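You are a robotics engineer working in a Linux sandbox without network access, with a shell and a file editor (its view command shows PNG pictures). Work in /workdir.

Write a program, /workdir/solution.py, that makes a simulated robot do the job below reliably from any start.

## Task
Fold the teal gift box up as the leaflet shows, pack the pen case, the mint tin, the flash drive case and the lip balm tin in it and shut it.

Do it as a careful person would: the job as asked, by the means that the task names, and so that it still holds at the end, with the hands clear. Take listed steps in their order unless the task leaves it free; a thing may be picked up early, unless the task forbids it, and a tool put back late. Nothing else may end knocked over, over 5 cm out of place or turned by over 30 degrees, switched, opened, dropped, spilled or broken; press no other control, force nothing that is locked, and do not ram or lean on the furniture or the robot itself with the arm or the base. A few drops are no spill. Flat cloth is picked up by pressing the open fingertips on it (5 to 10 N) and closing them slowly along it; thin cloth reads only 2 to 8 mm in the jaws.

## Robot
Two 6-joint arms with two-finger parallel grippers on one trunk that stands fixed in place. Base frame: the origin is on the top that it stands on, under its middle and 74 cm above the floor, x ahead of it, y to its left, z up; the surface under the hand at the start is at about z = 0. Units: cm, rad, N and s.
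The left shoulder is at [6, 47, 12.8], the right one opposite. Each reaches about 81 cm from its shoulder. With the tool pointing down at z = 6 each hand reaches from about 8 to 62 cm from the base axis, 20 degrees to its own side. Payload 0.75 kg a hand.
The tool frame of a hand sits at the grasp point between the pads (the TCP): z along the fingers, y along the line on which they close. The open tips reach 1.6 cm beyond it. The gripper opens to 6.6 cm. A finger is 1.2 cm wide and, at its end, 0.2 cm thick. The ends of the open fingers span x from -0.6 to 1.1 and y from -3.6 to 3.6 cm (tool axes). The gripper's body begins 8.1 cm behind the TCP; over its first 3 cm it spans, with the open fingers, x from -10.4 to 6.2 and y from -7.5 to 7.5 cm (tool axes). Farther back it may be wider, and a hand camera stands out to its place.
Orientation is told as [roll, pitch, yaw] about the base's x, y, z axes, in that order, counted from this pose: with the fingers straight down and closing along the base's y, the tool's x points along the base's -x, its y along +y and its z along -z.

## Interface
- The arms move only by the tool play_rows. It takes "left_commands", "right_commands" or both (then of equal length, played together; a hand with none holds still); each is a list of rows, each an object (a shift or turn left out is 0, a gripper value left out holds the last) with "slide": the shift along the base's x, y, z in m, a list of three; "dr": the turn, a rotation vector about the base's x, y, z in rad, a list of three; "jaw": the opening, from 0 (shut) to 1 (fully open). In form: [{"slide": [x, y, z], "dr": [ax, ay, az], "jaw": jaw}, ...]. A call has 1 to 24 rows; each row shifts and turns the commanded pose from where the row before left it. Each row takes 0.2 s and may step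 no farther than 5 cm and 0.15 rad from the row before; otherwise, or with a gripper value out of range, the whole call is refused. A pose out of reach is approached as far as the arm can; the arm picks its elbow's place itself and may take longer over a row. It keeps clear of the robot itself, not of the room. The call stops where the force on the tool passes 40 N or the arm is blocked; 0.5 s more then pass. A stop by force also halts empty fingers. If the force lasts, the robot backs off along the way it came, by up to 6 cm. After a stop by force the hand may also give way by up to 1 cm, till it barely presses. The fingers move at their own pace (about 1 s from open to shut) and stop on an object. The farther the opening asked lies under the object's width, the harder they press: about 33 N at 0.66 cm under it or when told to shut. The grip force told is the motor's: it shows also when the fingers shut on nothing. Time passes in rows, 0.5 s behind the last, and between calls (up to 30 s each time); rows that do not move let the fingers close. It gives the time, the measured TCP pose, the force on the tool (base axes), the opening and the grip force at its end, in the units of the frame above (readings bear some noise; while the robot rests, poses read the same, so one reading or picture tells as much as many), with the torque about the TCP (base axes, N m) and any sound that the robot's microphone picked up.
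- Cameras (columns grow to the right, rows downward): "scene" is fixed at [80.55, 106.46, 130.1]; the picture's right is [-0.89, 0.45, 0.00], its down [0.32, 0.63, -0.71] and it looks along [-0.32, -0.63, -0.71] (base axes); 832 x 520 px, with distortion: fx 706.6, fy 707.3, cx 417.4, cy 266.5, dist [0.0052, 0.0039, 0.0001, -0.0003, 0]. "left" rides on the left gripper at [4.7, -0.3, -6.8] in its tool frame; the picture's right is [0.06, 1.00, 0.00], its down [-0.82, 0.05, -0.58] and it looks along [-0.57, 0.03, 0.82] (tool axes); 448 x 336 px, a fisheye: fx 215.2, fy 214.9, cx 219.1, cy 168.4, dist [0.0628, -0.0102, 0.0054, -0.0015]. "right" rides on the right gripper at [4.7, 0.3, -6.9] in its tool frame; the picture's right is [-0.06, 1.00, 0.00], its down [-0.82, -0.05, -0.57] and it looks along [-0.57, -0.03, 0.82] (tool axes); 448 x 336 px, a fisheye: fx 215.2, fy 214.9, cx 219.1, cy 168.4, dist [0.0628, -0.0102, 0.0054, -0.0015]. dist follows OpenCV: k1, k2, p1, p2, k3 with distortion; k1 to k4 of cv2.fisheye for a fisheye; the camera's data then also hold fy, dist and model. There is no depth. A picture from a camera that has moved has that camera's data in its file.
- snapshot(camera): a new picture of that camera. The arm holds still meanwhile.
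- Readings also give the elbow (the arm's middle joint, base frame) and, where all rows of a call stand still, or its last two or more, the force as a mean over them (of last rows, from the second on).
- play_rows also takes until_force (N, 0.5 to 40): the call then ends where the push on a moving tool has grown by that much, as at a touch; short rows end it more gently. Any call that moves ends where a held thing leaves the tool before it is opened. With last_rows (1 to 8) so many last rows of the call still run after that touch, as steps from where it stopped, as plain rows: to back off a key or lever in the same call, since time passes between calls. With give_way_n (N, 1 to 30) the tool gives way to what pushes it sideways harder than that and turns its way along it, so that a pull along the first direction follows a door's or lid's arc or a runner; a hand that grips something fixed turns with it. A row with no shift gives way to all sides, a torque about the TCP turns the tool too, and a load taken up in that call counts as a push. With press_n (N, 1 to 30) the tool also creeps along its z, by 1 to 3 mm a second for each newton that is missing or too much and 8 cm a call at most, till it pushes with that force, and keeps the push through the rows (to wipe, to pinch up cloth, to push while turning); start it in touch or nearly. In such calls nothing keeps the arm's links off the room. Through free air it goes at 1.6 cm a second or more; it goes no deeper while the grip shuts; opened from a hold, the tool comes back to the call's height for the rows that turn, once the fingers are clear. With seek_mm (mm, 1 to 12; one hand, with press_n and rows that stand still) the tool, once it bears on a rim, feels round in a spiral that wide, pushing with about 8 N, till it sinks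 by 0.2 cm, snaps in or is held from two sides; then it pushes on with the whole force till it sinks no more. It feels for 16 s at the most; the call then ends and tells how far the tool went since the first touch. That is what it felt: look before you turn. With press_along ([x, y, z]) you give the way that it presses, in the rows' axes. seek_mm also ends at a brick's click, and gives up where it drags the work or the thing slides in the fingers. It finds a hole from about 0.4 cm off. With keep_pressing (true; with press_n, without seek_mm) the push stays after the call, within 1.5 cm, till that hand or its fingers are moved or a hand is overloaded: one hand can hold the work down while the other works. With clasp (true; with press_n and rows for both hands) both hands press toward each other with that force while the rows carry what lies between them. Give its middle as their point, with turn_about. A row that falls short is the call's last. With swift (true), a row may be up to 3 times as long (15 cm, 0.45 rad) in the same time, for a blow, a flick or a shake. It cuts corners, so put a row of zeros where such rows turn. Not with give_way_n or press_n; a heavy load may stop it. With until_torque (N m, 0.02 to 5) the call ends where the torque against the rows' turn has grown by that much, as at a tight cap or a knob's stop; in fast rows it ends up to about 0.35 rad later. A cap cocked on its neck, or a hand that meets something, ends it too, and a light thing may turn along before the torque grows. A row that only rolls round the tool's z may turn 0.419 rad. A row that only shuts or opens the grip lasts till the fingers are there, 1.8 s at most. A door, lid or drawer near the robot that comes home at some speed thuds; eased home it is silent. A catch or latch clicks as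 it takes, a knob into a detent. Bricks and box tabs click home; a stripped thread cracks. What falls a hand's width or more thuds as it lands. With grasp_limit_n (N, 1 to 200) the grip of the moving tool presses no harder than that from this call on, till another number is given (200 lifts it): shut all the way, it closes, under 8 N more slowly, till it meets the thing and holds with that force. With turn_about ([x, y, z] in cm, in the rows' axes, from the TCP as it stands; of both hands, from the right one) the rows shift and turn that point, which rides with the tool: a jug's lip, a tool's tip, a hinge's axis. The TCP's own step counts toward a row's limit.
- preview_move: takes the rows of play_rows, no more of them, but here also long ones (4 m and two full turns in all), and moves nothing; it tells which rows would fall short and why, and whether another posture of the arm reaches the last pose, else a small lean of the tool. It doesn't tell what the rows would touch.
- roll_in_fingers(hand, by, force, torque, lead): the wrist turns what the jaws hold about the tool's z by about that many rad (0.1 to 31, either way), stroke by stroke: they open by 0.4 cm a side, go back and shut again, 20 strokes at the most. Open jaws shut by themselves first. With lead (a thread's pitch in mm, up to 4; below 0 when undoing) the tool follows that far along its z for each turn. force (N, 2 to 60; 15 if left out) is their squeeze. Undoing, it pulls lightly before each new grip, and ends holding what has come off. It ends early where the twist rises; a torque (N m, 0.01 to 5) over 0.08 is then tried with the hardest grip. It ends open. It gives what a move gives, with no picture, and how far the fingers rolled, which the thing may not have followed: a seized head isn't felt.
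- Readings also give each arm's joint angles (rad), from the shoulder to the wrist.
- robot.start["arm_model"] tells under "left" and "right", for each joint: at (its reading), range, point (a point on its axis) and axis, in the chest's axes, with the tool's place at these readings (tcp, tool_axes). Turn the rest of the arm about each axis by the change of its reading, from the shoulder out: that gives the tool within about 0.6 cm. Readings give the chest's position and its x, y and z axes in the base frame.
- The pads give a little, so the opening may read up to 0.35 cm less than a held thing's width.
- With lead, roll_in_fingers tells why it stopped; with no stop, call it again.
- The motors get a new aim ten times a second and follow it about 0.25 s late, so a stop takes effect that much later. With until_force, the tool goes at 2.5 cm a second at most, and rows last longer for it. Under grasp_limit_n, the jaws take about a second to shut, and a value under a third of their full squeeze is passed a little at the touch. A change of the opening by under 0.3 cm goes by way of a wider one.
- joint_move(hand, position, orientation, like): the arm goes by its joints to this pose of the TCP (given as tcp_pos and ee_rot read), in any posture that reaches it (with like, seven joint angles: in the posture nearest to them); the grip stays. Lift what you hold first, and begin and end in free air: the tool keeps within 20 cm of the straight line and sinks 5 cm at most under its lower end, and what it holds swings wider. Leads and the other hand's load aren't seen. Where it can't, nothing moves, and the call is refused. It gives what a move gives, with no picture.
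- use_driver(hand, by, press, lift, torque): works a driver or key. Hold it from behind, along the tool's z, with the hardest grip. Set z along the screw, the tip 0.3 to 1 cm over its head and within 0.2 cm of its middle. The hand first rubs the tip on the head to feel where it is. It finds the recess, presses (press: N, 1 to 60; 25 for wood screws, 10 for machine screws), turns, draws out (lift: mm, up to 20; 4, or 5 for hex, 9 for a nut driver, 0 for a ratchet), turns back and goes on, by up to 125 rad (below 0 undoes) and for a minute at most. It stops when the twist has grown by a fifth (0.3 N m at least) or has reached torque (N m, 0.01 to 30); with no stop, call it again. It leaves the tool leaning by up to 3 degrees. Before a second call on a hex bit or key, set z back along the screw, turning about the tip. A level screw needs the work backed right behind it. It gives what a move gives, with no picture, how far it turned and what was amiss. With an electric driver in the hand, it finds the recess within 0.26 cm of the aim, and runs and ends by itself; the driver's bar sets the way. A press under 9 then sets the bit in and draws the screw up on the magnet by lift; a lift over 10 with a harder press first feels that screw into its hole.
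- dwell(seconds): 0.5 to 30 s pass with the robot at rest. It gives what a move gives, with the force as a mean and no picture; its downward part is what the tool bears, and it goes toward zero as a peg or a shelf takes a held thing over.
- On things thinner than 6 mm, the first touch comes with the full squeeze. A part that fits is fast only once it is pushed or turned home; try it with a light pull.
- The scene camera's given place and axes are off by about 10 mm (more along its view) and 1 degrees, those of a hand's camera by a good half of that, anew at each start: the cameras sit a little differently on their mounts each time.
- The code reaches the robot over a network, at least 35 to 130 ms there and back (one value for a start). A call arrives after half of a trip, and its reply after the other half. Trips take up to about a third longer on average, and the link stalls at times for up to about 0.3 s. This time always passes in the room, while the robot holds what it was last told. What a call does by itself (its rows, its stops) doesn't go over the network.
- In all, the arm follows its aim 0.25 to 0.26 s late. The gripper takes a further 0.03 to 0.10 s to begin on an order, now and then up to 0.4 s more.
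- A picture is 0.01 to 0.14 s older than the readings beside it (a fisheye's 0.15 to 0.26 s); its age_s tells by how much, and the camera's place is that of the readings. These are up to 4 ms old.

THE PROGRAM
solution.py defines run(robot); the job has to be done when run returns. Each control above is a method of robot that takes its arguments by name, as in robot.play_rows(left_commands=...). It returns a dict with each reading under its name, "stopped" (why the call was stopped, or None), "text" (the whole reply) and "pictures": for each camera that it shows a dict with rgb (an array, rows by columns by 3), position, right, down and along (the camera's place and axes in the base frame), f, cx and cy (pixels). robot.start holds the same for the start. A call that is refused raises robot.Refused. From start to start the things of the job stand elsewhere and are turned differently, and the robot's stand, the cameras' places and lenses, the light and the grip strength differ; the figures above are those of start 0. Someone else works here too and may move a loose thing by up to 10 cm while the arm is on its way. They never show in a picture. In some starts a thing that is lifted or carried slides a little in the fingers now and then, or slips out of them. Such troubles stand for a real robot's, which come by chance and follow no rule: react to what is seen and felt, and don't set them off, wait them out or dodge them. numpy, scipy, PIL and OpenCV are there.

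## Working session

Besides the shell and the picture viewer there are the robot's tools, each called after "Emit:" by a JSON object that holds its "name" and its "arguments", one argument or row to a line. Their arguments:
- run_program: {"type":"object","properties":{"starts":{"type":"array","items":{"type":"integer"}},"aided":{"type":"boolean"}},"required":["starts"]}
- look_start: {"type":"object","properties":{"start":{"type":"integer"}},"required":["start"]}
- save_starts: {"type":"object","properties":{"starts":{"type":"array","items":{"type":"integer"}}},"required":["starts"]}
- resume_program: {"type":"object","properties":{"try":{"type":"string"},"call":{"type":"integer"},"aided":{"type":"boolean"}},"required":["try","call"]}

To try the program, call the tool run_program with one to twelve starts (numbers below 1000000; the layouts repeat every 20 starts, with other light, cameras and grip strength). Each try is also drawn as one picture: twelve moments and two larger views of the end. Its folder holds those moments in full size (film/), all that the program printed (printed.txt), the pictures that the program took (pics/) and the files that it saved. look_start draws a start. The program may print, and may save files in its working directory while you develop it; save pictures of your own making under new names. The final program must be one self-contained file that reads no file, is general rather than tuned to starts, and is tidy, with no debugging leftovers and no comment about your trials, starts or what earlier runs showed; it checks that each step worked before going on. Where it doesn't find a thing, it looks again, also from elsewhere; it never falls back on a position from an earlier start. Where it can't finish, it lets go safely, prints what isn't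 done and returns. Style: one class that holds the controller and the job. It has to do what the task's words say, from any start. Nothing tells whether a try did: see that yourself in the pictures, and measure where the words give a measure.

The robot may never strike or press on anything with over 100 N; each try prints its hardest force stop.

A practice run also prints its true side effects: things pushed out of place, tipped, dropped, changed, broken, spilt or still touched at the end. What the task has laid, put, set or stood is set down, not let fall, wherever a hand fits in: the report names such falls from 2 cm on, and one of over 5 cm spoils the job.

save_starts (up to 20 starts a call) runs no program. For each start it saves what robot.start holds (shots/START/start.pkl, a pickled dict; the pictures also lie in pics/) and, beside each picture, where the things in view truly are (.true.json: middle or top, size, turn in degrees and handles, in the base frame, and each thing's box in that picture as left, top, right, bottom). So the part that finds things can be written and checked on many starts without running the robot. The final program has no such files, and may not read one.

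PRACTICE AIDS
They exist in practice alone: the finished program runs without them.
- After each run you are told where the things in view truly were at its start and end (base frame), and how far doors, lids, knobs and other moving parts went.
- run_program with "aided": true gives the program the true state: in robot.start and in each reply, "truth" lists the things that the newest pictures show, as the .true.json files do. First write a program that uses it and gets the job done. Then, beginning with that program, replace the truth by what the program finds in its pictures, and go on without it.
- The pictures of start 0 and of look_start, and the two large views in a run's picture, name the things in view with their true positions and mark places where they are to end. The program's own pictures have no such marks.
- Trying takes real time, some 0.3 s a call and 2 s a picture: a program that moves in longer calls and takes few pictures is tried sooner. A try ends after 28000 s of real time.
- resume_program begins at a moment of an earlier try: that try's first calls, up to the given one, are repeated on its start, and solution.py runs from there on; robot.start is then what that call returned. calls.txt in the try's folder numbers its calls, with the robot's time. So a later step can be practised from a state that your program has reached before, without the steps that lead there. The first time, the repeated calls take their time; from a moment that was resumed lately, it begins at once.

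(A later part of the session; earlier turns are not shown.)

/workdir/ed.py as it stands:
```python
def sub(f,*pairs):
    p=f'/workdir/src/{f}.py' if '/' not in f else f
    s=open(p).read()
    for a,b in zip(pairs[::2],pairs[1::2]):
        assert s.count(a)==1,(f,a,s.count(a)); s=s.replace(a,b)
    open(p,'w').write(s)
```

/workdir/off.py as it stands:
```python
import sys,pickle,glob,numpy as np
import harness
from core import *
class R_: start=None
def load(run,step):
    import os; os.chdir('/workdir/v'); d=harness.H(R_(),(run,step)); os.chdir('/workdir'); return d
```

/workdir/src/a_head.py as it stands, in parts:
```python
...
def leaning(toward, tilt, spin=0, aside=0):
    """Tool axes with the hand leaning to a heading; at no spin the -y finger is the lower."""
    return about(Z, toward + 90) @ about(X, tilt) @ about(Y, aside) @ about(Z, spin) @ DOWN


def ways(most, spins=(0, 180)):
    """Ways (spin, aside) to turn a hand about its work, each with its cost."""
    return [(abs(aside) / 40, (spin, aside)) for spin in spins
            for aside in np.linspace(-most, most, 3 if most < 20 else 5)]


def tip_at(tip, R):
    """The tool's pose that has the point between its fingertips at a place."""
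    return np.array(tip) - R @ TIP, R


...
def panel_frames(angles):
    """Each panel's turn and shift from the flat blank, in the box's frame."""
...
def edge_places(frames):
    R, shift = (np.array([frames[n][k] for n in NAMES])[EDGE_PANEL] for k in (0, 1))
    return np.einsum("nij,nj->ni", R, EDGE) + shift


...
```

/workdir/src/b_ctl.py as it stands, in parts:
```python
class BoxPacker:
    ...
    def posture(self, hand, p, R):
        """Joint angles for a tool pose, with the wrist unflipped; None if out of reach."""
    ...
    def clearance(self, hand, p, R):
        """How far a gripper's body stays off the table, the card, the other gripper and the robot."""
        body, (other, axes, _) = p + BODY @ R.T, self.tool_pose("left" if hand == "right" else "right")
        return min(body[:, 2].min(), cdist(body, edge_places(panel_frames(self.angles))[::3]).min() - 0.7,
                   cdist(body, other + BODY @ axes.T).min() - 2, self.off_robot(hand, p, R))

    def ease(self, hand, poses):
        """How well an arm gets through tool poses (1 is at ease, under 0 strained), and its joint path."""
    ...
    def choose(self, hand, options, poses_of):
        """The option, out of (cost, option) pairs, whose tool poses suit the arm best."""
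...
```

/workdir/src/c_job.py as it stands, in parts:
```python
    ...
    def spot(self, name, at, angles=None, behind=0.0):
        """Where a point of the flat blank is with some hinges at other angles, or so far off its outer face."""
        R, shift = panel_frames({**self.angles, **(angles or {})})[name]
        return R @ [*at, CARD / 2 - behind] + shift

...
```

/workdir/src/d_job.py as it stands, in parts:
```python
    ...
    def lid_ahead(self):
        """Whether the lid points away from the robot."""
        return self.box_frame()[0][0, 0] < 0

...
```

```bash
cd /workdir; cat src/e_pack.py src/f_steps.py; cat v/dry.py; cat harness.py
```

```text
    # ------------------------------------------------------------ packing

    def see(self, name, around, span, camera=None, floor=0.4, sides=4):
        """A gift's place and the heading of its grip line in the far hand's picture; None if it isn't seen."""
        camera = camera or self.picture(self.far)
        pose, score = find_gift(camera, GIFTS[name], around, span, floor, sides)
        self.seen(name, camera, around, span, floor, sides, pose, score)
        return pose if score > (0.22 if GIFTS[name].round else 0.33) else None

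    def survey(self, name, first):
        """Look for a gift from one place after another."""
        far, (B, origin), R = self.far, self.box_frame(), leaning(90, 30, -90)
        side = np.sign(self.arms[far].points[1, 1])
        for x, y in np.roll([(24, 29), (26, 36), (32, 22), (18, 22), (30, 2), (38, 12), (36, 34)], -first, 0):
            tip = (np.array([x, side * y, 22]) - origin) @ B
            if self.posture(far, *tip_at(tip, R)) is not None:
                self.fly(far, tip, R, JAW)
                pose = self.see(name, tip[:2] - (0, 8), 26)
                if pose is not None:
                    return pose
        raise Trouble(f"the {name} is nowhere to be seen")

    def hover(self, name):
        """Bring the open hand over a gift, until the picture shows it right underneath; gives pose and lean."""
        far, gift, pose = self.far, GIFTS[name], None
        for count in range(6):
            pose = self.survey(name, count) if pose is None else pose
            lean = self.choose(
                far, [(abs(tilt - 24) / 10 + abs(aside) / 16, (pose[2] + turned, tilt, -90, aside))
                      for tilt in (24, 14) for aside in ((0,) if gift.round else (0, -10, 10))
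                      for turned in (range(0, 360, 30) if gift.round else (90, 270))],
                lambda lean: [tip_at((*pose[:2], z), leaning(*lean)) for z in (8.5, 0.6)])
            self.fly(far, (*pose[:2], 8), leaning(*lean), JAW)
            before, pose = pose, self.see(name, pose[:2], 12)
            if pose is not None:
                turned = askew(pose[2] - before[2])
                if np.linalg.norm((pose - before)[:2]) < 1.5 and abs(turned) < 12:
                    return pose, (lean[0] + turned, *lean[1:])
        raise Trouble(f"the {name} is not to be made out from close by")

    def holds_gift(self):
        return self.held is not None and abs(self.arms[self.far].opening - GIFTS[self.held.name].size[0] + 0.1) < 0.5

    def pick(self, name):
        """Grip a gift just above what it lies on, and lift it."""
        far, (pose, lean) = self.far, self.hover(name)
        at, R = pose[:2] - 0.2 * heading(lean[0])[:2], leaning(*lean)
        width = GIFTS[name].size[0]
        self.trace(far, (*at, 3.8), R, jaw=min(JAW, width + 1.6))
        self.trace(far, [(*at, z) for z in (3.3, 2.9)], R, step=0.7, trim=False)
        floor = self.feel(far, at, R, 0, np.arange(2.6, -1, -0.2))
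        if floor > 1.9:
            raise Trouble(f"a finger came down on the {name}")
        if floor > 1.1:  # a finger is on the tray's rim
            self.trace(far, (*at, floor + 0.3), R, jaw=width + 0.4)
            floor = self.feel(far, at, R, 0, np.arange(floor, -1, -0.2))
        self.trace(far, (*at, floor + 0.45), R)
        self.grip(far, 0)
        B, origin = self.box_frame()
        self.held = SimpleNamespace(name=name, tilt=lean[1], hang=self.tip(far)[2] - floor + 0.2,
                                    taken=(B @ self.tip(far) + origin, B @ R))
        self.rec(far, 'grip', round(floor, 2), round(self.held.hang, 2))
        if not self.holds_gift():
            raise Trouble(f"the fingers missed the {name}")
        self.trace(far, [(*at, z) for z in (2.5, 8.5)], R, step=1.5)

    def set_down(self, at, R):
        """Lower the held gift till it rests, with the fingertips near a place, and let go."""
        far = self.far
        floor = self.feel(far, at[:2], R, 0, at[2] + np.arange(0.9, -1.5, -0.18))
        self.rec(far, 'put', round(floor - at[2], 2))
        if floor > at[2] + 1.1:
            raise Trouble(f"the {self.held.name} came down on something")
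        self.hold_here(far)
        self.grip(far, self.arms[far].opening + 0.7)
        self.held = None
        self.trace(far, (*at[:2], 3), R, step=1.5)
        self.play({far: self.rise(far, 7)})

    def put(self, name):
        """Lay the held gift in its place, allowing for how it sits in the fingers."""
        far, R, hang = self.far, leaning(90, self.held.tilt, -90), self.held.hang
        at = np.array([*GIFTS[name].place, CARD + hang]) - 0.2 * Y
        u = max(at[0], -3.4)
        self.fly(far, (u, 18, 8.5), R, None, 8.5)
        self.trace(far, (u, max(at[1], 0), 8.5), R)
        camera, tip = self.look(far, slip=2), self.tip(far)
        if not self.holds_gift():
            raise Trouble(f"the {name} slipped from the fingers")
        pose = self.see(name, tip[:2], 3, camera, tip[2] - hang, sides=3)
        if pose is not None and abs(pose[0] - tip[0]) < 0.8 and abs(askew(pose[2])) < 10:
            at[1] = GIFTS[name].place[1] - (pose[1] - tip[1])
        self.trace(far, [(u, max(at[1], -2.5), 7.5), (u, at[1], 4.5), (u, at[1], at[2] + 1.6), at + 1.2 * Z], R,
                   step=1, trim=False)
        self.set_down(at, R)

    def in_place(self, name):
        """Whether the far hand's camera shows a gift lying where it belongs in the box."""
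        far, gift = self.far, GIFTS[name]
        for shift in (0, 4):
            self.fly(far, (max(gift.place[0], -3.4), max(gift.place[1], 0) + shift, 10), leaning(90, 24, -90), JAW, 10)
            pose = self.see(name, gift.place, 4, self.look(far, slip=1), CARD, sides=3)
            if pose is not None:
                swing = abs(np.radians(askew(pose[2]))) * np.array(gift.size[1::-1]) / 2
                return (abs(pose[:2] - gift.place) + swing).max() < 1.4
        return False

    def pack(self, name):
        if self.held is None:
            self.park(self.near)
            self.pick(name)
        self.put(name)
        if not self.in_place(name):
            raise Trouble(f"the {name} does not lie in its place")

    # ------------------------------------------------------------ the job

    def steps(self):
        """What is to be done, how, and which hinges are left in doubt if it fails."""
        def ears(*ends):
            return [(f"turn in the {side} {' and '.join(ends)}", partial(self.ears, sign, ends),
                     [name + sign for name in ("side", *ends)]) for side, sign in (("far", "+"), ("near", "-"))]

        front = [("raise the front wall", self.front, ["front", "inner"]),
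                 ("roll the front wall in", self.roll, ["front", "top", "inner"])]
        lid = [("fold the lid's near wing", partial(self.wing, "-"), ["wing-"]),
               ("fold the lid's far wing", partial(self.wing, "+"), ["wing+"]),
               ("fold the lid's flap", self.flap, ["flap"]),
               ("raise the back wall", self.raise_back, ["back", "lid"])]
        yield "find the blank", self.locate, []
        yield "fold up the sides", self.sides, ["side-", "side+"]
        if self.lid_ahead():  # the front comes clear of the robot's pole only once the lid is off the table
            yield from ears("back ear") + lid + ears("front ear") + front
        else:
            yield from ears("back ear", "front ear") + front + lid
        yield "bring the box near the gifts", lambda: self.slide(*self.berths["pack"]), []
        yield from ((f"pack the {name}", partial(self.pack, name), []) for name in GIFTS)
        yield "shut the box", self.shut, ["back", "lid"]

    def withdraw(self):
        """Take both hands off the box and out to their sides; a held gift stays in the hand."""
        if not self.holds_gift():
            self.held = None
        for hand, arm in self.arms.items():
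            self.hold_here(hand)
            if self.reading[hand + "_finger_force"] > 2 and (hand != self.far or self.held is None):
                with suppress(Trouble):
                    self.grip(hand, arm.opening + 1.2 if hand == self.far else JAW)
        for back, apart in ((5, 0), (3, 8)):
            with suppress(Trouble):
                poses = {hand: self.tool_pose(hand, arm.goal) for hand, arm in self.arms.items()}
                self.play({hand: self.line(hand, [(p - back * R[:, 2] + apart * self.homeward(hand), R, None)], 1.5)
                           for hand, (p, R, _) in poses.items()})
        for hand in self.arms:
            with suppress(Trouble):
                self.park(hand)

    def put_back(self):
        """Return a held gift to where it was taken from."""
        (B, origin), (tip, R) = self.box_frame(), self.held.taken
        at = (tip - origin) @ B
        self.fly(self.far, at + 1.5 * Z, B.T @ R)
        self.set_down(at, B.T @ R)

    def attempt(self, what, step, hinges):
        """Do a step; after trouble, draw back, look at the box afresh and try again."""
        for count in range(6):
            try:
                if count and step != self.locate:
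                    self.locate(*hinges)
                step()
                return True
            except Trouble as trouble:
                print(f"Trying to {what}: {trouble}.")
                self.note('TROUBLE', trouble)
                self.withdraw()
        return False

    def work(self):
        left = [what for what, *_ in dropwhile(lambda step: self.attempt(*step), self.steps())]
        if self.holds_gift():
            with suppress(Trouble):
                self.put_back()
        self.withdraw()
        print("Not done: " + "; ".join(left) + "." if left else "The box is folded, packed and shut.")


def run(robot):
    BoxPacker(robot).work()
import sys; sys.path.insert(0,'/workdir')
from off import *
import core
d0=load(sys.argv[1],'sides')
def seg(a,b,n=12): return a+(b-a)*np.linspace(0,1,n)[:,None]
def links(arm,q):
    R,t,pts=np.eye(3),np.zeros(3),[]
    for i in range(6):
        pts.append(R@arm.points[i]+t); R=R@turn(arm.axes[i]*(q[i]-arm.at[i])); t=pts[-1]-R@arm.points[i]
    p,R=forward(arm,q)[:2]
    return np.vstack([seg(pts[1],pts[2]),seg(pts[2],pts[4]),seg(pts[4],p-11*R[:,2])])
def leaf(P):
    q=(P-[51.1,14.3,0])@about(Z,-4); return np.where((abs(q[:,1])<22)&(q[:,2]<28),(-9.65+q[:,2]*.51-q[:,0])*.89,np.maximum(abs(q[:,1])-21,5)).min()
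class D(core.BoxPacker):
    def note(s,*a):
        if a[0]=='choose' and a[1]<.45: print('   choose',sys._getframe(2).f_code.co_name,*a[1:])
    def rec(s,*a): pass
    def passes(s,*a): return True
    def wait(s,*a): s.clicks+=1
    def look(s,hand,*check,slip=0):
        for n in check:
            if 'wing' in n and s.angles[n]>85: s.angles[n]=96
        if s.angles['front']>40 and s.angles['front']<80: s.angles['front']=25
    def grip(s,h,o,force=0): s.arms[h].opening=max(o,.22) if sys._getframe(1).f_code.co_name!='tuck_inner' else .85
    def holds_card(s,h): return True
    def touch(s,hand,at,R,finger,height): s.trace(hand,(*at,height),R,finger)
    def lever(s,h,n,*a,**k):
        o=s.grip; s.grip=lambda *a,**k:0; super().lever(h,n,*a,**k); del s.grip; s.angles[n]=35 if n[:4] in("wing","flap") else 28
    def fold_ear(s,h,n,top): super().fold_ear(h,n,top); s.angles[n]=90
    def park(s,h):
        s.play({h:s.rise(h,16)}); a=s.arms[h]; a.q=inverse(lambda q:forward(a,q),np.array([30,np.sign(a.points[1,1])*44,24]),DOWN,[0,-.2,1.6,0,1.7,0])[0]; s.hold_here(h)
    def locate(s,*a): s.angles.update(back=88,lid=94)
    def play(s,plans,trim=True,**k):
        w={}
        for i in range(max(map(len,plans.values()))):
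            for h,pl in plans.items():
                a=s.arms[h]; q,push,jaw=pl[min(i,len(pl)-1)]; a.q=a.goal=q; a.push=push
                if jaw is not None: a.opening=max(min(jaw,JAW),.22)
            for h in plans:
                a=s.arms[h]; o='left' if h=='right' else 'right'; p,R,_=s.tool_pose(h); B,org=s.box_frame(); body=p+BODY@R.T
                fing=np.array([p+R@[x,y*(a.opening/2+.3+(1.6-z)*.4),z] for y in(-1,1) for z in(1.6,-1,-3) for x in(0,1)])
                L=links(a,a.q); L2=links(s.arms[o],s.arms[o].q); p2,R2,_=s.tool_pose(o); b2=(p2+BODY@R2.T)@B.T+org; bb=body@B.T+org
                m=dict(robot=s.off_robot(h,p,R),arm_pole=np.linalg.norm(L[:,:2],axis=1).min()-5.8,leaf=min(leaf(bb),leaf(fing@B.T+org),leaf(L)-3) if s.lid_ahead() else 9,
                  card=cdist(body,edge_places(panel_frames(s.angles))[::2]).min()-.3,grip=cdist(bb,b2).min()-1,arms=min(cdist(L,L2).min()-6,cdist(L,b2).min()-3,cdist(L2,bb).min()-3),
                  lim=10*min((a.q-a.limits[:,0]).min(),(a.limits[:,1]-a.q).min()),elbow=10*(a.q[2]-.2),wrist=10*(a.q[4]-.05))
                for k_,v in m.items():
                    if v<1.2: w[h[0]+' '+k_]=round(min(w.get(h[0]+' '+k_,9),float(v)),1)
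        if s.angles['back']>80: w.pop('l card',0)
        if w: print('  ',[f.f_code.co_name+':%d'%f.f_lineno for f in (sys._getframe(k) for k in ((2,1) if sys._getframe(2).f_back is None else (3,2,1)))],w)
d=D.__new__(D); d.__dict__.update(d0.__dict__); d.berths=d.plan_berths(d.state[0]); d.berth=d.state[0],abs(d.state[1])
for a in d.arms.values(): a.force=np.zeros(3)
for what,step,_ in list(d.steps())[1:]:
    print(what,d.state[:3].round(1))
    if what.startswith('pack'):
        name=what[9:]; d.park(d.near); d.held=SimpleNamespace(name=name,tilt=24,hang=.6); d.holds_gift=lambda:True; d.see=lambda *a,**k:None; d.set_down=lambda at,R:d.trace(d.far,(*at[:2],7),R); step=lambda:d.put(name)
    try: step()
    except Trouble as t:
        import traceback; print('   TROUBLE',t,[f.name+':%d'%f.lineno for f in traceback.extract_tb(t.__traceback__)][1:]); 
        for h in d.arms: d.park(h)
    if 'roll' in what: d.angles.update(front=89.5,top=79,inner=100)
import sys,pickle,copy,glob,numpy as np,cv2
np.set_printoptions(precision=2,suppress=True,linewidth=200)
def load():
    import types; m=types.ModuleType('core'); sys.modules['core']=m
    exec(compile(''.join(open(f).read() for f in sorted(glob.glob('/workdir/src/*.py'))),'core','exec'),m.__dict__); return m
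core=load()
TN={'front wall':'front','wall top':'top','inner wall':'inner','back wall':'back','lid':'lid','lid flap':'flap'}
for w,g in(('left','-'),('right','+')): TN.update({w+' side':'side'+g,w+' front ear':'front ear'+g,w+' back ear':'back ear'+g,w+' lid wing':'wing'+g})
sh=lambda n:n.replace('front ear','fe').replace('back ear','be').replace('side','s').replace('wing','w')
class Halt(Exception): pass
class H(core.BoxPacker):
    def __init__(s,robot,frm=None):
        s.f=open('log.txt','w'); s.n=0; s.tang={}; s.tbox=None; s.pics=[]; s.states={}; s.last={}; s.titems={}
        if frm:
            st=pickle.load(open(glob.glob(f'/workdir/runs/{frm[0]}*/states.pkl')[0],'rb'))[frm[1]]
            s.__dict__.update(st); s.robot=robot
        else: super().__init__(robot); s.truth(robot.start)
    def note(s,*a): print(s.n,*a,file=s.f,flush=True)
    def truth(s,r):
        for t in r.get('truth') or []:
            if t['name']=='teal gift box': s.tbox=(*t['centre'],t['yaw'],t['tilt'])
            elif 'now' in t: s.tang[TN[t['name'][14:]]]=t['now']
            else: s.titems[t['name']]=t
    def changes(s):
        o=[f'{sh(k)}={v:.0f}' for k,v in s.tang.items() if abs(v-s.last.get(k,0))>.9]
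        s.last.update({k:v for k,v in s.tang.items() if abs(v-s.last.get(k,0))>.9})
        if s.tbox and np.abs(np.array(s.tbox)-s.last.get('box',0)).max()>.15: o.append('box%s'%list(s.tbox)); s.last['box']=np.array(s.tbox)
        return ' '.join(o)
    def call(s,control,**k):
        s.n+=1; r=super().call(control,**k); s.truth(r)
        ex=[l[:170] for l in r['text'].split('\n') if l and not l.startswith(('left_','right_','clock','chest','left joints','right joints','stops so far'))] if control!='snapshot' else []
        if ex: s.note('  TXT',ex,*([sys._getframe(k).f_code.co_name for k in(3,4,5)]+[a.force for a in s.arms.values()] if 'limit' in r['text'] else []))
        if control=='dwell' and k['seconds']>.6: s.note('wait',s.changes())
        if control=='snapshot':
            for c,p in r['pictures'].items(): cv2.imwrite(f'p{s.n:03d}{c[0]}.png',p['rgb'][:,:,::-1])
        return r
    def passes(s,*a):
        s.n+=1; return super().passes(*a)
    def play(s,plans,*a,**k):
        super().play(plans,*a,**k); o=[]
        for h in plans:
            A=s.arms[h]; e=s.tip(h)-s.tip(h,q=A.goal)
            o.append(f"{h[0]} e{e.round(1)} F{A.force.round().astype(int)}" if abs(e).max()>.35 or abs(A.force).max()>12 else '')
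        c=s.changes()
        if c or any(o): s.note(sys._getframe(2).f_code.co_name,*o,c)
    def best_match(s,h,cam,check):
        s.pics.append((s.n,h,cam,s.snapshot(),)); t0=s.tip(h); f=super().best_match(h,cam,check); old=s.state; s.state=f.state; d=s.tip(h)-t0; s.state=old
        s.note('look',h[0],'' if f.share>=.62 else 'BAD','%.2f/%d'%(f.share,f.score),'d',d,' '.join(f'{sh(n)}={f.angles[n]:.0f}~{f.doubt[n]:.0f}({s.tang.get(n,np.nan):.0f})' for n in f.angles if s.doubt[n]>2 and (f.doubt[n]<s.doubt[n] or abs(f.angles[n]-s.tang.get(n,0))>9)),[sh(n) for n in f.astray] or '')
        return f
    def snapshot(s):
        d={k:v for k,v in s.__dict__.items() if k not in('f','robot','pics','states')}
        d['reading']={k:v for k,v in s.reading.items() if k not in('pictures','truth')}
        return copy.deepcopy(d)
    def withdraw(s):
        s.troubles=s.__dict__.get('troubles',0)+1
        if s.troubles>s.most: raise Halt
        super().withdraw()
    def shot(s,c): s.call('snapshot',camera=c)
    def rec(s,hand,*t):
        arm=s.arms[hand]; s.note(*t,(s.tip(hand)-s.tip(hand,q=arm.goal)).round(1),(arm.force@s.box_frame()[0]).round(),arm.opening,s.changes())
    def seen(s,name,cam,around,span,floor,sides,pose,score):
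        B,o=s.box_frame(); t=s.titems.get(name); T=None
        if t: T=np.array([*((np.array(t['centre'])-o)@B)[:2],t['yaw']-s.state[2]+90*(name=='pen case')])
        s.pics.append((s.n,name,cam,T,around,span,floor,sides)); e=pose-T if t else np.zeros(3); e[2]=(e[2]+90)%180-90
        s.note('see',name[:4],round(float(score),2),pose.round(1),'err',e.round(1),'off',(pose[:2]-around).round(1) if span<5 else '')
    def attempt(s,what,step,hinges):
        k=key(what)
        if k==s.upto: raise Halt
        if s.frm and k!=s.frm: return True
        s.frm=None
        if k=='sides' and 'x0' not in s.__dict__: s.x0=s.berth[0]
        s.states[k]=s.snapshot(); s.note('=====',k,s.reading['clock']); return super().attempt(what,step,hinges)
KEYS='find_blank sides ears_far ears_near front roll wing_near wing_far flap raise_lid bring pen mint flash lip shut'.split()
def key(what):
    for t,k in (('blank','find_blank'),('sides','sides'),('far back ear and','ears_far'),('near back ear and','ears_near'),('far back','bear_far'),('near back','bear_near'),('far front','fear_far'),('near front','fear_near'),('raise the front','front'),('roll','roll'),('near wing','wing_near'),('far wing','wing_far'),('flap','flap'),('back wall','raise_lid'),('bring','bring'),('pen','pen'),('mint','mint'),('flash','flash'),('lip','lip'),('shut','shut')):
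        if t in what: return k
def go(robot,frm=None,upto=None,prep=None,most=99):
    d=H(robot,frm); d.most=most; d.troubles=0; d.frm=frm and frm[1]; d.upto=upto
    if frm and d.berths:
        d.berths=d.plan_berths(d.x0)
    if prep: prep(d)
    try: d.work(); d.note('===== end',d.reading['clock'])
    except Halt: d.states[upto]=d.snapshot(); d.note('=====',upto,d.reading['clock'])
    finally:
        pickle.dump(d.states,open('states.pkl','wb')); pickle.dump(d.pics,open('pics.pkl','wb'))
    d.shot('scene'); d.note('final',{sh(k):round(v) for k,v in d.tang.items()})
```

```bash
cd /workdir; python3 v/dry.py 086 2>&1 | sed 's/np.float64//g'
```

```text
fold up the sides [  9.6  16.8 181.1]
   choose stance -0.11 ((-3, -9.65), 0, -12)
   choose hold_side 0.2 ((-3, -11.6), (0, (-15.0)))
   ['make_room:1271', 'slide:1252', 'play:49'] {'l robot': 0.8, 'l lim': 1.0}
   choose stance 0.12 ((0, 9.65), 0, 12)
   ['fold_up:1008', 'fly:767', 'play:49'] {'l lim': 1.0}
turn in the far back ear [  9.6  19.2 180. ]
   ['ears:1199', 'slide:1252', 'play:49'] {'l lim': 1.0}
   choose hold_side -0.02 ((-3, -11.6), (180, (-15.0)))
   ['clasp:1065', 'fly:767', 'play:49'] {'l lim': 1.0}
   ['ears:1199', 'slide:1252', 'play:49'] {'l lim': 1.1}
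   choose hold_side -0.56 ((-3, -11.6), (180, (-15.0)))
   ['clasp:1065', 'fly:767', 'play:49'] {'l lim': 1.1}
   choose fold_ear 0.12 (0, (-12.0))
turn in the near back ear [ 10.1  17.5 180. ]
   choose hold_side 0.23 ((3, 11.6), (0, (0.0)))
   choose press_over -0.37 (20, 180, -15)
   choose fold_ear -0.15 (180, (24.0))
fold the lid's near wing [ 10.1  17.5 180. ]
   ['make_room:1271', 'slide:1252', 'play:49'] {'l lim': 1.1}
   ['clasp:1065', 'fly:767', 'play:49'] {'l lim': 1.1}
fold the lid's far wing [  6.6  17.5 180. ]
fold the lid's flap [  6.6  17.5 180. ]
   ['fold_up:1018', 'crease:986', 'play:49'] {'l leaf': 1.1}
   ['let_go:1001', 'trace:697', 'play:49'] {'l leaf': 1.1}
raise the back wall [  6.6  17.5 180. ]
   choose hold_rim -0.09 (90, 48, -90)
   ['hold_rim:1381', 'trace:697', 'play:49'] {'r robot': 1.1, 'r wrist': 1.2}
   ['raise_back:1403', 'hold_rim:1383', 'play:49'] {'r robot': 1.1, 'r wrist': 1.2}
turn in the far front ear [ 11.1  20.  180. ]
   ['ears:1199', 'slide:1262', 'play:49'] {'l card': 0.1}
   choose fold_ear 0.23 (180, (24.0))
turn in the near front ear [ 23.6  12.  180. ]
   choose fold_ear -0.17 (0, (-24.0))
raise the front wall [ 23.6  12.  180. ]
   choose stance 0.33 ((12.5, 0), 0, 0)
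   choose stance 0.32 ((7.15, 0), 0, 0)
   choose stance 0.32 ((7.15, 0), 0, 0)
roll the front wall in [ 23.6  16.  180. ]
   ['touch:26', 'trace:697', 'play:49'] {'r card': 0.9}
   ['roll:1283', 'pin:900', 'play:49'] {'r card': 0.9}
   TROUBLE the left hand cannot reach its work ['roll:1284', 'tuck_inner:1310', 'choose:617']
bring the box near the gifts [ 23.6  16.  180. ]
pack the pen case [ 20.6   9.  180. ]
pack the mint tin [ 20.6   9.  180. ]
pack the flash drive case [ 20.6   9.  180. ]
pack the lip balm tin [ 20.6   9.  180. ]
shut the box [ 20.6   9.  180. ]
   choose hold_rim 0.19 (90, 48, -90)
   choose shut -0.37 (0, (0.0))
   ['shut:1477', 'fly:767', 'play:49'] {'l card': 0.6}
```

Emit:
{"name": "look_start", "arguments": {
  "start": 17
}}

```text
clock: 0.0
left_tcp_pos: [35.3, 2.75, 20.58]
left_ee_rot: [0.012, 0.009, -0.001]
left_contact_force: [1.5, -1.4, -0.1]
left_wrist_torque: [0.04, 0.0, 0.01]
left_opening: 6.58
left_finger_force: 0.2
left_joint angles: [0.986, 0.778, 0.0, 0.433, 0.002, 1.946, 0.983]
left_elbow: [19.94, 25.76, 30.23]
right_tcp_pos: [37.16, -34.65, 25.88]
right_ee_rot: [-0.005, 0.009, 0.0]
right_contact_force: [0.4, 0.2, 0.2]
right_wrist_torque: [0.02, -0.02, 0.01]
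right_opening: 6.6
right_finger_force: 0.1
right_joint angles: [0.379, -0.07, 0.0, 1.552, -0.002, 1.67, 0.377]
right_elbow: [9.73, -45.6, 43.39]
chest position: [0.01, 0.01, 12.8]
chest axes: [[1.0, 0.0, 0.0], [0.0, 1.0, 0.0], [0.0, 0.0, 1.0]]
pictures: runs/087_start17/pics/000_scene.png, runs/087_start17/pics/000_right.png, runs/087_start17/pics/000_left.png
```

View /workdir/runs/087_start17/pics/000_scene.png

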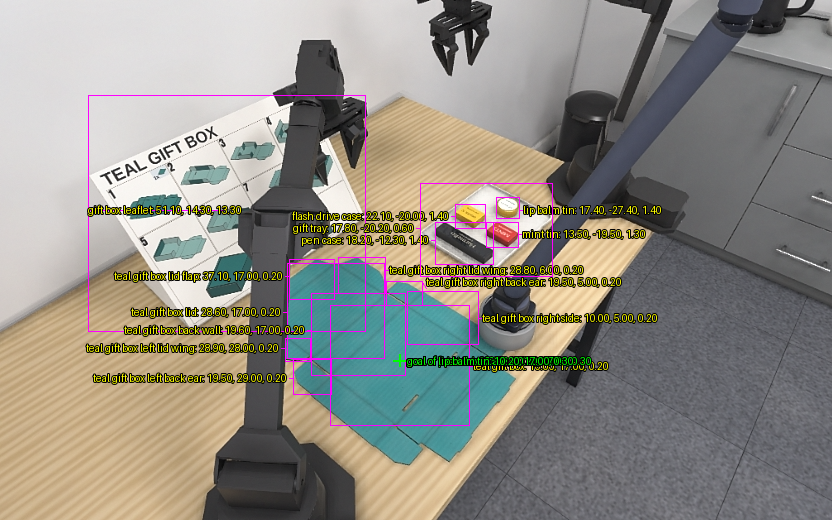

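```bash
cd /workdir; cat > v/tk.py <<'E'
import sys; sys.path.insert(0,'/workdir')
from off import *
d=load('086','sides')
np.set_printoptions(precision=2,suppress=True,linewidth=200)
print(d.arms['left'].limits.T)
d.angles.update({'side+':90,'side-':90,'back ear+':90,'back ear-':90,'front ear+':90,'front ear-':90,'back':42,'inner':80,'front':25,'wing+':95,'wing-':95,'flap':63})
v=-2
for bx,by in ((23.6,15),(23.6,10),(26,15),(28,15),(28,10),(30,10),(23.6,20)):
  d.state[:3]=bx,by,180
  def pose(tip,tilt,way):
    R=leaning(0,tilt,*way); return tip-R@(TIP+JAW/2*Y),R
  front=lambda a:d.spot('front',(10.9,v),{'front':a},.2)
  print(bx,by)
  for way in [(180,a) for a in (-30,-15,0,15,30)]+[(0,a) for a in (-30,0,30)]:
    P=[pose(np.array([13,v,z]),42,way) for z in (8,1.4)]+[pose(front(90)-z*Z,t,way) for t,z in ((42,0),(20,0),(0,2))]
    e,path=d.ease('left',P)
    if (bx,by)==(23.6,15): print('  ',way,round(e,2),[p for p in path[:1]+path[-1:]],[round(d.clearance('left',*p),1) for p in P])
    else: print('  ',way,round(e,2),end='')
  print()
E
python3 v/tk.py | sed 's/np.float64//g'
```

```text
[[-3.05 -1.82  0.03 -3.05 -1.83 -3.05]
 [ 3.05  1.22  3.11  3.05  2.2   3.05]]
23.6 15
   (180, -30) -5.19 [array([ 1.87, -0.3 ,  2.57, -1.23,  0.82, -2.26]), array([ 0.97, -0.07,  2.51,  0.81,  0.35, -4.53])] [(5.4), (3.8), (2.3), (2.8), (1.9)]
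   (180, -15) -2.88 [array([ 1.87, -0.16,  2.37, -0.96,  1.03, -2.47]), array([ 1.08, -0.01,  2.33,  0.17,  0.57, -3.84])] [(7.3), (4.6), (3.6), (4.0), (3.0)]
   (180, 0) -2.05 [array([ 1.84, -0.  ,  2.17, -0.79,  1.26, -2.59]), array([ 1.17,  0.11,  2.14, -0.05,  0.86, -3.59])] [(6.2), (4.1), (4.0), (4.9), (4.0)]
   (180, 15) -1.69 [array([ 1.79,  0.16,  1.97, -0.67,  1.48, -2.67]), array([ 1.23,  0.26,  1.94, -0.15,  1.16, -3.48])] [(3.3), (3.2), (2.7), (2.3), (3.5)]
   (180, 30) -1.52 [array([ 1.73,  0.32,  1.78, -0.58,  1.71, -2.72]), array([ 1.27,  0.43,  1.74, -0.21,  1.44, -3.43])] [(1.1), (1.8), (1.1), (2.0), (2.0)]
   (0, -30) -0.63 [array([ 2.08, -0.08,  2.54, -1.26,  0.89,  1.17]), array([ 1.25, -0.16,  2.59,  0.6 ,  0.24, -0.95])] [(6.4), (-0.2), (1.0), (0.4), (-0.2)]
   (0, 0) 0.13 [array([ 1.97,  0.15,  2.14, -0.75,  1.23,  0.73]), array([ 1.37,  0.07,  2.19, -0.05,  0.85, -0.25])] [(2.3), (1.4), (3.0), (2.4), (0.9)]
   (0, 30) -1.18 [array([ 1.83,  0.45,  1.76, -0.5 ,  1.66,  0.55]), array([ 1.42,  0.41,  1.79, -0.13,  1.43, -0.16])] [(-1.1), (-1.1), (0.3), (0.8), (-0.0)]

23.6 10
   (180, -30) -4.54   (180, -15) -2.51   (180, 0) -1.86   (180, 15) -1.59   (180, 30) -1.48   (0, -30) -0.63   (0, 0) -2.3   (0, 30) -2.39
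26 15
   (180, -30) -5.42   (180, -15) -3.17   (180, 0) -2.26   (180, 15) -1.86   (180, 30) -1.67   (0, -30) -0.63   (0, 0) 0.13   (0, 30) -0.77
28 15
   (180, -30) -5.56   (180, -15) -3.38   (180, 0) -2.43   (180, 15) -2.0   (180, 30) -1.8   (0, -30) -0.63   (0, 0) -0.13   (0, 30) -0.77
28 10
   (180, -30) -4.94   (180, -15) -2.98   (180, 0) -2.22   (180, 15) -1.88   (180, 30) -1.75   (0, -30) -0.63   (0, 0) -1.42   (0, 30) -0.77
30 10
   (180, -30) -5.06   (180, -15) -3.16   (180, 0) -2.36   (180, 15) -2.01   (180, 30) -1.87   (0, -30) -0.63   (0, 0) -1.02   (0, 30) -1.4
23.6 20
   (180, -30) -5.76   (180, -15) -3.34   (180, 0) -2.29   (180, 15) -1.82   (180, 30) -1.58   (0, -30) -0.63   (0, 0) 0.28   (0, 30) -0.77
```

```bash
cd /workdir; python3 - <<'E'
from ed import sub
sub('d_job','''            R = leaning(0, tilt, *way)
            return tip - R @ (TIP + JAW / 2 * Y), R

        def front(angle):''','''            R = leaning(0, tilt, *way)
            return tip - R @ (TIP + (1 if way[0] else -1) * JAW / 2 * Y), R

        def front(angle):''',
'''        way = self.choose(near, ways(30, [180]), lambda way: [pose(np.array([13, v, z]), 42, way) for z in (8, 1.4)]
                          + [pose(front(90) - z * Z, tilt, way) for tilt, z in ((42, 0), (20, 0), (0, 2))])''',
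'''        way = self.choose(near, ways(30, [0 if self.lid_ahead() else 180]),
                          lambda way: [pose(np.array([13, v, z]), 42, way) for z in (8, 1.4)]
                          + [pose(front(90) - z * Z, tilt, way) for tilt, z in ((42, 0), (20, 0), (0, 2))])''')
E
python3 v/dry.py 086 2>&1 | sed 's/np.float64//g' | awk '/roll the front/{p=1} p'
```

```text
roll the front wall in [ 23.6  16.  180. ]
   ['touch:26', 'trace:697', 'play:49'] {'r card': 0.9}
   ['roll:1283', 'pin:900', 'play:49'] {'r card': 0.9}
   TROUBLE the left hand cannot reach its work ['roll:1284', 'tuck_inner:1310', 'choose:617']
bring the box near the gifts [ 23.6  16.  180. ]
pack the pen case [ 20.6   9.  180. ]
pack the mint tin [ 20.6   9.  180. ]
pack the flash drive case [ 20.6   9.  180. ]
pack the lip balm tin [ 20.6   9.  180. ]
shut the box [ 20.6   9.  180. ]
   choose hold_rim 0.19 (90, 48, -90)
   choose shut -0.37 (0, (0.0))
   ['shut:1478', 'fly:767', 'play:49'] {'l card': 0.6}
```

```bash
cd /workdir; cat > v/tk.py <<'E'
import sys; sys.path.insert(0,'/workdir')
from off import *
d=load('086','sides')
np.set_printoptions(precision=2,suppress=True,linewidth=200)
d.angles.update({'side+':90,'side-':90,'back ear+':90,'back ear-':90,'front ear+':90,'front ear-':90,'back':42,'inner':80,'front':25,'wing+':95,'wing-':95,'flap':63})
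E=edge_places(panel_frames(d.angles))[::3]
for bx,by in ((23.6,16),(23.6,19),(27,16)):
 d.state[:3]=bx,by,180
 for v in (-2,):
  for at,lean in (((-3,.5),(85,31,-90)),((-3,2),(90,31,-90)),((-3,2),(100,31,-90)),((-3,2),(110,25,-90)),((-2,2),(90,36,-90)),((-3,2),(90,31,90)),((-3,3),(90,25,-90))):
   R2=leaning(*lean); p2=np.array([*at,.5])-R2@TIP; q=d.posture('right',p2,R2)
   if q is None: print(bx,by,at,lean,'no'); continue
   d.arms['right'].q=q; b2=p2+BODY@R2.T
   fing=np.array([p2+R2@[x,y*(3.3+.3+(1.6-z)*.4),z] for y in(-1,1) for z in(1.6,-1,-3,-5,-7) for x in(-1,1)])
   def pose(tip,tilt,way):
    R=leaning(0,tilt,*way); return tip-R@(TIP-JAW/2*Y),R
   front=lambda a:d.spot('front',(10.9,v),{'front':a},.2)
   print(bx,by,v,at,lean,'card',round(cdist(b2,E).min(),1),round(cdist(fing,E[E[:,2]>1]).min(),1),'elb',q[2].round(2),end=' ')
   for way in [(0,a) for a in (-15,0,15)]:
    P=[pose(np.array([13,v,z]),42,way) for z in (8,1.4)]+[pose(front(90)-z*Z,t,way) for t,z in ((42,0),(20,0),(0,2))]
    e,path=d.ease('left',P)
    print('  ',way[1],round(e,2),round(min(cdist(p+BODY@R.T,b2).min() for p,R in P),1),end='')
   print()
E
python3 v/tk.py | sed 's/np.float64//g'
```

```text
23.6 16 -2 (-3, 0.5) (85, 31, -90) card 1.3 1.2 elb 1.04    -15 -0.48 2.0   0 -1.52 0.4   15 -1.4 0.6
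23.6 16 -2 (-3, 2) (90, 31, -90) card 0.7 0.9 elb 1.12    -15 -0.31 2.2   0 -1.44 0.5   15 -1.46 0.5
23.6 16 -2 (-3, 2) (100, 31, -90) card 0.7 1.4 elb 1.05    -15 0.02 2.7   0 -1.18 0.9   15 -1.56 0.4
23.6 16 -2 (-3, 2) (110, 25, -90) card 2.3 1.7 elb 0.79    -15 -0.28 2.3   0 -1.12 1.0   15 -1.67 0.2
23.6 16 -2 (-2, 2) (90, 36, -90) card 1.5 0.5 elb 1.25    -15 -0.67 1.7   0 -1.04 1.1   15 -1.11 1.0
23.6 16 -2 (-3, 2) (90, 31, 90) card 0.9 0.9 elb 1.08    -15 -1.15 1.0   0 -1.39 0.6   15 -1.36 0.7
23.6 16 -2 (-3, 3) (90, 25, -90) card 1.0 1.2 elb 1.04    -15 -0.66 1.7   0 -1.51 0.4   15 -1.52 0.4
23.6 19 -2 (-3, 0.5) (85, 31, -90) card 1.3 1.2 elb 0.77    -15 -0.48 2.0   0 -1.52 0.4   15 -1.4 0.6
23.6 19 -2 (-3, 2) (90, 31, -90) card 0.7 0.9 elb 0.89    -15 -0.31 2.2   0 -1.44 0.5   15 -1.46 0.5
23.6 19 -2 (-3, 2) (100, 31, -90) card 0.7 1.4 elb 0.79    -15 0.02 2.7   0 -1.18 0.9   15 -1.56 0.4
23.6 19 (-3, 2) (110, 25, -90) no
23.6 19 -2 (-2, 2) (90, 36, -90) card 1.5 0.5 elb 1.05    -15 -0.67 1.7   0 -1.04 1.1   15 -1.11 1.0
23.6 19 -2 (-3, 2) (90, 31, 90) card 0.9 0.9 elb 0.83    -15 -1.15 1.0   0 -1.39 0.6   15 -1.36 0.7
23.6 19 -2 (-3, 3) (90, 25, -90) card 1.0 1.2 elb 0.78    -15 -0.66 1.7   0 -1.51 0.4   15 -1.52 0.4
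27 16 -2 (-3, 0.5) (85, 31, -90) card 1.3 1.2 elb 0.93    -15 -0.48 2.0   0 -1.52 0.4   15 -1.4 0.6
27 16 -2 (-3, 2) (90, 31, -90) card 0.7 0.9 elb 1.01    -15 -0.31 2.2   0 -1.44 0.5   15 -1.46 0.5
27 16 -2 (-3, 2) (100, 31, -90) card 0.7 1.4 elb 0.92    -15 0.02 2.7   0 -1.18 0.9   15 -1.56 0.4
27 16 -2 (-3, 2) (110, 25, -90) card 2.3 1.7 elb 0.58    -15 -0.28 2.3   0 -1.12 1.0   15 -1.67 0.2
27 16 -2 (-2, 2) (90, 36, -90) card 1.5 0.5 elb 1.16    -15 -0.67 1.7   0 -1.04 1.1   15 -1.11 1.0
27 16 -2 (-3, 2) (90, 31, 90) card 0.9 0.9 elb 0.96    -15 -1.15 1.0   0 -1.39 0.6   15 -1.36 0.7
27 16 -2 (-3, 3) (90, 25, -90) card 1.0 1.2 elb 0.92    -15 -0.66 1.7   0 -1.51 0.4   15 -1.52 0.4
```

```bash
cd /workdir; for r in runs/08[024]*; do awk '/===== roll/{p=1} /===== wing_near/{p=0} p' $r/log.txt | grep choose | sed 's/np.float64//g' | tr '\n' ' '; echo; done
cat > v/tk.py <<'E'
import sys; sys.path.insert(0,'/workdir')
from off import *
d=load('086','sides')
np.set_printoptions(precision=2,suppress=True,linewidth=200)
d.angles.update({'side+':90,'side-':90,'back ear+':90,'back ear-':90,'front ear+':90,'front ear-':90,'back':42,'inner':80,'front':25,'wing+':95,'wing-':95,'flap':63})
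E=edge_places(panel_frames(d.angles))[::3]
d.state[:3]=23.6,16,180
def pose(tip,tilt,way):
    R=leaning(0,tilt,*way); return tip-R@(TIP-JAW/2*Y),R
for v in (-4,-5.5,-6.5):
  for at,lean in (((-3,.5),(100,31,-90)),((-3,2),(105,28,-90)),((-2.5,1.5),(105,31,-90))):
   R2=leaning(*lean); p2=np.array([*at,.5])-R2@TIP; q=d.posture('right',p2,R2)
   if q is None: print(at,lean,'no'); continue
   d.arms['right'].q=q; b2=p2+BODY@R2.T
   fing=np.array([p2+R2@[x,y*(3.3+.3+(1.6-z)*.4),z] for y in(-1,1) for z in(1.6,-1,-3,-5,-7) for x in(-1,1)])
   front=lambda a:d.spot('front',(10.9,v),{'front':a},.2)
   print(v,at,lean,'card',round(cdist(b2,E).min(),1),round(cdist(fing,E[E[:,2]>1]).min(),1),'elb',q[2].round(2),end=' ')
   for way in [(0,a) for a in (-15,-8,0)]:
    P=[pose(np.array([13,v,z]),42,way) for z in (8,1.4)]+[pose(front(90)-z*Z,t,way) for t,z in ((42,0),(20,0),(0,2))]
    e,path=d.ease('left',P)
    print('  ',way[1],round(e,2),round(min(cdist(p+BODY@R.T,b2).min() for p,R in P),1),end='')
   print()
  for a in (-15,-8,0):
   R=leaning(0,0,0,a); p=np.array([6.8,v,3.2])-R@TIP; b=p+BODY@R.T
   print('   press',a,[[round(min(cdist(b,pp+BODY@RR.T).min() for pp,RR in [tip_at((6.65,6,z),leaning(90,t,s)) for z in (5,7.5,9)]),1) for t in (30,40,48)] for s in (0,180,-90,90)])
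E
python3 v/tk.py | sed 's/np.float64//g'
```

```text
300 choose 0.7 (0, (-15.0)) 327 choose -0.01 (180, (-30.0)) 345 choose 0.6 (90, 40, 0, (0.0)) 433 choose 0.25 (180, (-30.0)) 449 choose 0.6 (90, 40, 0, (0.0)) 
347 choose -0.05 (180, (-30.0)) 385 choose 0.7 (0, (-15.0)) 414 choose 0.25 (180, (-30.0)) 433 choose 0.44 (90, 40, 0, (0.0)) 
302 choose 0.7 (0, (-15.0)) 329 choose -0.02 (180, (-30.0)) 350 choose 0.6 (90, 40, 0, (0.0)) 443 choose 0.25 (180, (-30.0)) 461 choose 0.63 (90, 30, 0, (0.0)) 
299 choose 0.7 (0, (-15.0)) 327 choose -0.0 (180, (-30.0)) 345 choose 0.6 (90, 40, 0, (0.0)) 
287 choose 0.7 (0, (-15.0)) 314 choose -0.03 (180, (-30.0)) 332 choose 0.6 (90, 40, 0, (0.0)) 
286 choose 0.7 (0, (-15.0)) 313 choose -0.03 (180, (-30.0)) 330 choose 0.6 (90, 40, 0, (0.0)) 
289 choose 0.7 (0, (-15.0)) 316 choose -0.01 (180, (-30.0)) 334 choose 0.6 (90, 40, 0, (0.0)) 
301 choose 0.7 (0, (-15.0)) 331 choose 0.01 (180, (-30.0)) 350 choose 0.6 (90, 40, 0, (0.0)) 427 choose 0.25 (180, (-30.0)) 446 choose 0.6 (90, 40, 0, (0.0)) 
-4 (-3, 0.5) (100, 31, -90) card 1.2 1.8 elb 0.93    -15 0.1 2.9   -8 -0.81 1.5   0 -1.23 0.8
-4 (-3, 2) (105, 28, -90) card 1.4 1.7 elb 0.93    -15 -0.06 2.6   -8 -0.13 2.5   0 -0.73 1.6
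-4 (-2.5, 1.5) (105, 31, -90) card 1.3 1.9 elb 0.98    -15 -0.29 2.3   -8 -0.35 2.2   0 -0.9 1.3
   press -15 [[(1.7), (3.2), (4.6)], [(1.7), (3.2), (4.6)], [(1.2), (2.8), (4.1)], [(0.8), (1.4), (3.2)]]
   press -8 [[(0.5), (1.6), (3.3)], [(0.6), (1.6), (3.3)], [(0.2), (1.4), (2.7)], [(1.2), (1.1), (2.5)]]
   press 0 [[(0.3), (1.4), (1.9)], [(0.3), (1.4), (1.9)], [(0.4), (1.1), (1.7)], [(1.2), (1.0), (2.0)]]
-5.5 (-3, 0.5) (100, 31, -90) card 1.2 1.8 elb 0.93    -15 -0.08 2.6   -8 -0.14 2.5   0 -0.82 1.5
-5.5 (-3, 2) (105, 28, -90) card 1.4 1.7 elb 0.93    -15 0.04 2.8   -8 -0.19 2.4   0 -0.38 2.1
-5.5 (-2.5, 1.5) (105, 31, -90) card 1.3 1.9 elb 0.98    -15 -0.09 2.6   -8 -0.39 2.1   0 -0.47 2.0
   press -15 [[(2.7), (4.5), (6.1)], [(2.7), (4.5), (6.1)], [(2.6), (4.3), (5.6)], [(0.5), (2.6), (4.6)]]
   press -8 [[(1.0), (3.1), (4.8)], [(1.0), (3.1), (4.8)], [(1.2), (2.9), (4.2)], [(0.4), (2.2), (3.4)]]
   press 0 [[(1.3), (1.8), (3.2)], [(1.3), (1.8), (3.2)], [(0.7), (1.7), (3.0)], [(0.7), (2.0), (3.0)]]
-6.5 (-3, 0.5) (100, 31, -90) card 1.2 1.8 elb 0.93    -15 0.05 2.8   -8 -0.15 2.5   0 -0.42 2.1
-6.5 (-3, 2) (105, 28, -90) card 1.4 1.7 elb 0.93    -15 0.33 3.2   -8 -0.07 2.6   0 -0.34 2.2
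-6.5 (-2.5, 1.5) (105, 31, -90) card 1.3 1.9 elb 0.98    -15 0.18 3.0   -8 -0.28 2.3   0 -0.56 1.9
   press -15 [[(3.5), (5.5), (7.0)], [(3.5), (5.5), (7.0)], [(3.6), (5.3), (6.6)], [(1.1), (3.6), (5.6)]]
   press -8 [[(2.0), (4.1), (5.8)], [(2.0), (4.1), (5.8)], [(2.1), (3.8), (5.2)], [(1.3), (2.6), (4.3)]]
   press 0 [[(1.3), (2.6), (4.1)], [(1.3), (2.6), (4.1)], [(1.3), (2.6), (3.9)], [(1.5), (2.5), (3.8)]]awk: fatal: cannot open file `runs/080_start61/log.txt' for reading: No such file or directory
awk: fatal: cannot open file `runs/080_start69/log.txt' for reading: No such file or directory
```

```bash
cd /workdir; python3 - <<'E'
from ed import sub
sub('d_job','''        near, v = self.near, -2.0

        def pose''','''        near, (v, options) = self.near, (-4.0, ways(20, [0])) if self.lid_ahead() else (-2.0, ways(30, [180]))

        def pose''',
'''        way = self.choose(near, ways(30, [0 if self.lid_ahead() else 180]),
                          lambda way: [pose(np.array([13, v, z]), 42, way) for z in (8, 1.4)]
''','''        way = self.choose(near, options, lambda way: [pose(np.array([13, v, z]), 42, way) for z in (8, 1.4)]
''','leaning(85 if self.lid_ahead() else 125','leaning(100 if self.lid_ahead() else 125')
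E
python3 v/dry.py 086 2>&1 | sed 's/np.float64//g' | awk '/roll the front/{p=1} p'; ./H ",most=2"
```

```text
roll the front wall in [ 23.6  16.  180. ]
   ['touch:26', 'trace:697', 'play:49'] {'r card': 0.9}
   ['roll:1283', 'pin:900', 'play:49'] {'r card': 0.9}
   choose tuck_inner -0.57 (0, (-20.0))
   choose press_tabs 0.3 (90, 40, 0, (12.0))
   ['press_tabs:1340', 'fly:767', 'play:49'] {'r grip': 0.4}
bring the box near the gifts [ 23.6  16.  180. ]
pack the pen case [ 20.6   9.  180. ]
pack the mint tin [ 20.6   9.  180. ]
pack the flash drive case [ 20.6   9.  180. ]
pack the lip balm tin [ 20.6   9.  180. ]
shut the box [ 20.6   9.  180. ]
   choose hold_rim 0.19 (90, 48, -90)
   choose shut -0.37 (0, (0.0))
   ['shut:1477', 'fly:767', 'play:49'] {'l card': 0.6}
def run(robot): harness.go(robot,most=2)
```

Emit:
{"name": "run_program", "arguments": {
  "starts": [17],
  "aided": true
}}

```text
start 17: the program ran to its end; ended at 285 s after 150 calls; force stops 0; side effects: none; picture: runs/088_start17/film.png
truly, at the start (base frame, cm): teal gift box middle [10.0, 17.0, 0.2], turned -90.0 degrees; pen case middle [18.2, -12.3, 1.4], turned -3.0 degrees; teal gift box inside top [10.2, 17.0, 0.3], turned -90.0 degrees; mint tin middle [13.5, -19.5, 1.3], turned -3.0 degrees; flash drive case middle [22.1, -20.0, 1.4], turned -3.0 degrees; lip balm tin middle [17.4, -27.4, 1.4], turned -3.0 degrees; teal gift box right lid wing middle [28.8, 6.0, 0.2], turned to 0.0 degrees (shut 90.0, open 0.0); gift box leaflet middle [51.1, 14.3, 13.3], turned -94.0 degrees; teal gift box lid flap middle [37.1, 17.0, 0.2], turned to 0.0 degrees (shut 90.0, open 0.0); teal gift box lid middle [28.6, 17.0, 0.2], turned to 0.0 degrees (shut 90.0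, open 0.0); teal gift box right back ear middle [19.5, 5.0, 0.2], turned to 0.0 degrees (shut 90.0, open 0.0); teal gift box back wall middle [19.6, 17.0, 0.2], turned to -0.0 degrees (shut 90.0, open 0.0); teal gift box left lid wing middle [28.9, 28.0, 0.2], turned to 0.0 degrees (shut 90.0, open 0.0); teal gift box right side middle [10.0, 5.0, 0.2], turned to 0.0 degrees (shut 90.0, open 0.0); gift tray middle [17.8, -20.2, 0.6], turned -3.0 degrees; teal gift box left back ear middle [19.5, 29.0, 0.2], turned to 0.0 degrees (shut 90.0, open 0.0)
truly, at the end (base frame, cm): teal gift box middle [11.0, 21.4, 0.2], turned -92.0 degrees; pen case middle [18.2, -12.3, 1.4], turned -3.0 degrees; teal gift box inside top [11.2, 21.3, 0.3], turned -92.0 degrees; mint tin middle [13.5, -19.5, 1.3], turned -3.0 degrees; flash drive case middle [22.1, -20.0, 1.4], turned -3.0 degrees; lip balm tin middle [17.4, -27.4, 1.4], turned -3.0 degrees; teal gift box left side middle [11.4, 31.7, 2.4], turned to 73.3 degrees (shut 90.0, open 0.0); teal gift box back wall middle [20.5, 20.9, 0.2], turned to -0.0 degrees (shut 90.0, open 0.0); teal gift box front wall middle [1.5, 21.8, 0.2], turned to 0.2 degrees (shut 90.0, open 0.0); teal gift box left back ear middle [20.9, 31.3, 2.4], turned to 0.0 degrees (shut 90.0, open 0.0); teal gift box left front ear middle [1.7, 32.1, 2.4], turned to -0.0 degrees (shut 90.0, open 0.0); teal gift box right side middle [10.5, 11.1, 2.4], turned to 74.1 degrees (shut 90.0, open 0.0); teal gift box wall top middle [-1.2, 21.9, 0.2], turned to -0.0 degrees (shut 90.0, open 0.0); teal gift box right back ear middle [20.0, 10.7, 2.4], turned to 0.0 degrees (shut 90.0, open 0.0); teal gift box right front ear middle [0.8, 11.5, 2.4], turned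 to 0.0 degrees (shut 90.0, open 0.0); teal gift box inner wall middle [-3.9, 22.0, 0.2], turned to -0.0 degrees (shut 90.0, open 0.0)
truly, parts that move: teal gift box right lid wing turns from 90 (shut) to 0 (open) degrees: 0 at the start, 0 to 0.2 on the way, 0.2 at the end; teal gift box lid flap turns from 90 (shut) to 0 (open) degrees: 0 at the start, 0 to 0 on the way, 0 at the end; teal gift box lid turns from 90 (shut) to 0 (open) degrees: 0 at the start, -0.2 to 0.1 on the way, 0 at the end; teal gift box right back ear turns from 90 (shut) to 0 (open) degrees: 0 at the start, 0 to 0.1 on the way, 0 at the end; teal gift box back wall turns from 90 (shut) to 0 (open) degrees: -0 at the start, -0 to 0.3 on the way, -0 at the end; teal gift box left lid wing turns from 90 (shut) to 0 (open) degrees: 0 at the start, 0 to 0.2 on the way, 0.2 at the end; teal gift box right side turns from 90 (shut) to 0 (open) degrees: 0 at the start, 0 to 130.9 on the way, 74.1 at the end; teal gift box left back ear turns from 90 (shut) to 0 (open) degrees: 0 at the start, 0 to 0.1 on the way, 0 at the end
Trying to fold up the sides: a move ended early (out of reach).
Trying to turn in the far back ear: the left hand cannot reach its work.
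Trying to turn in the far back ear: the left hand cannot reach its work.
```

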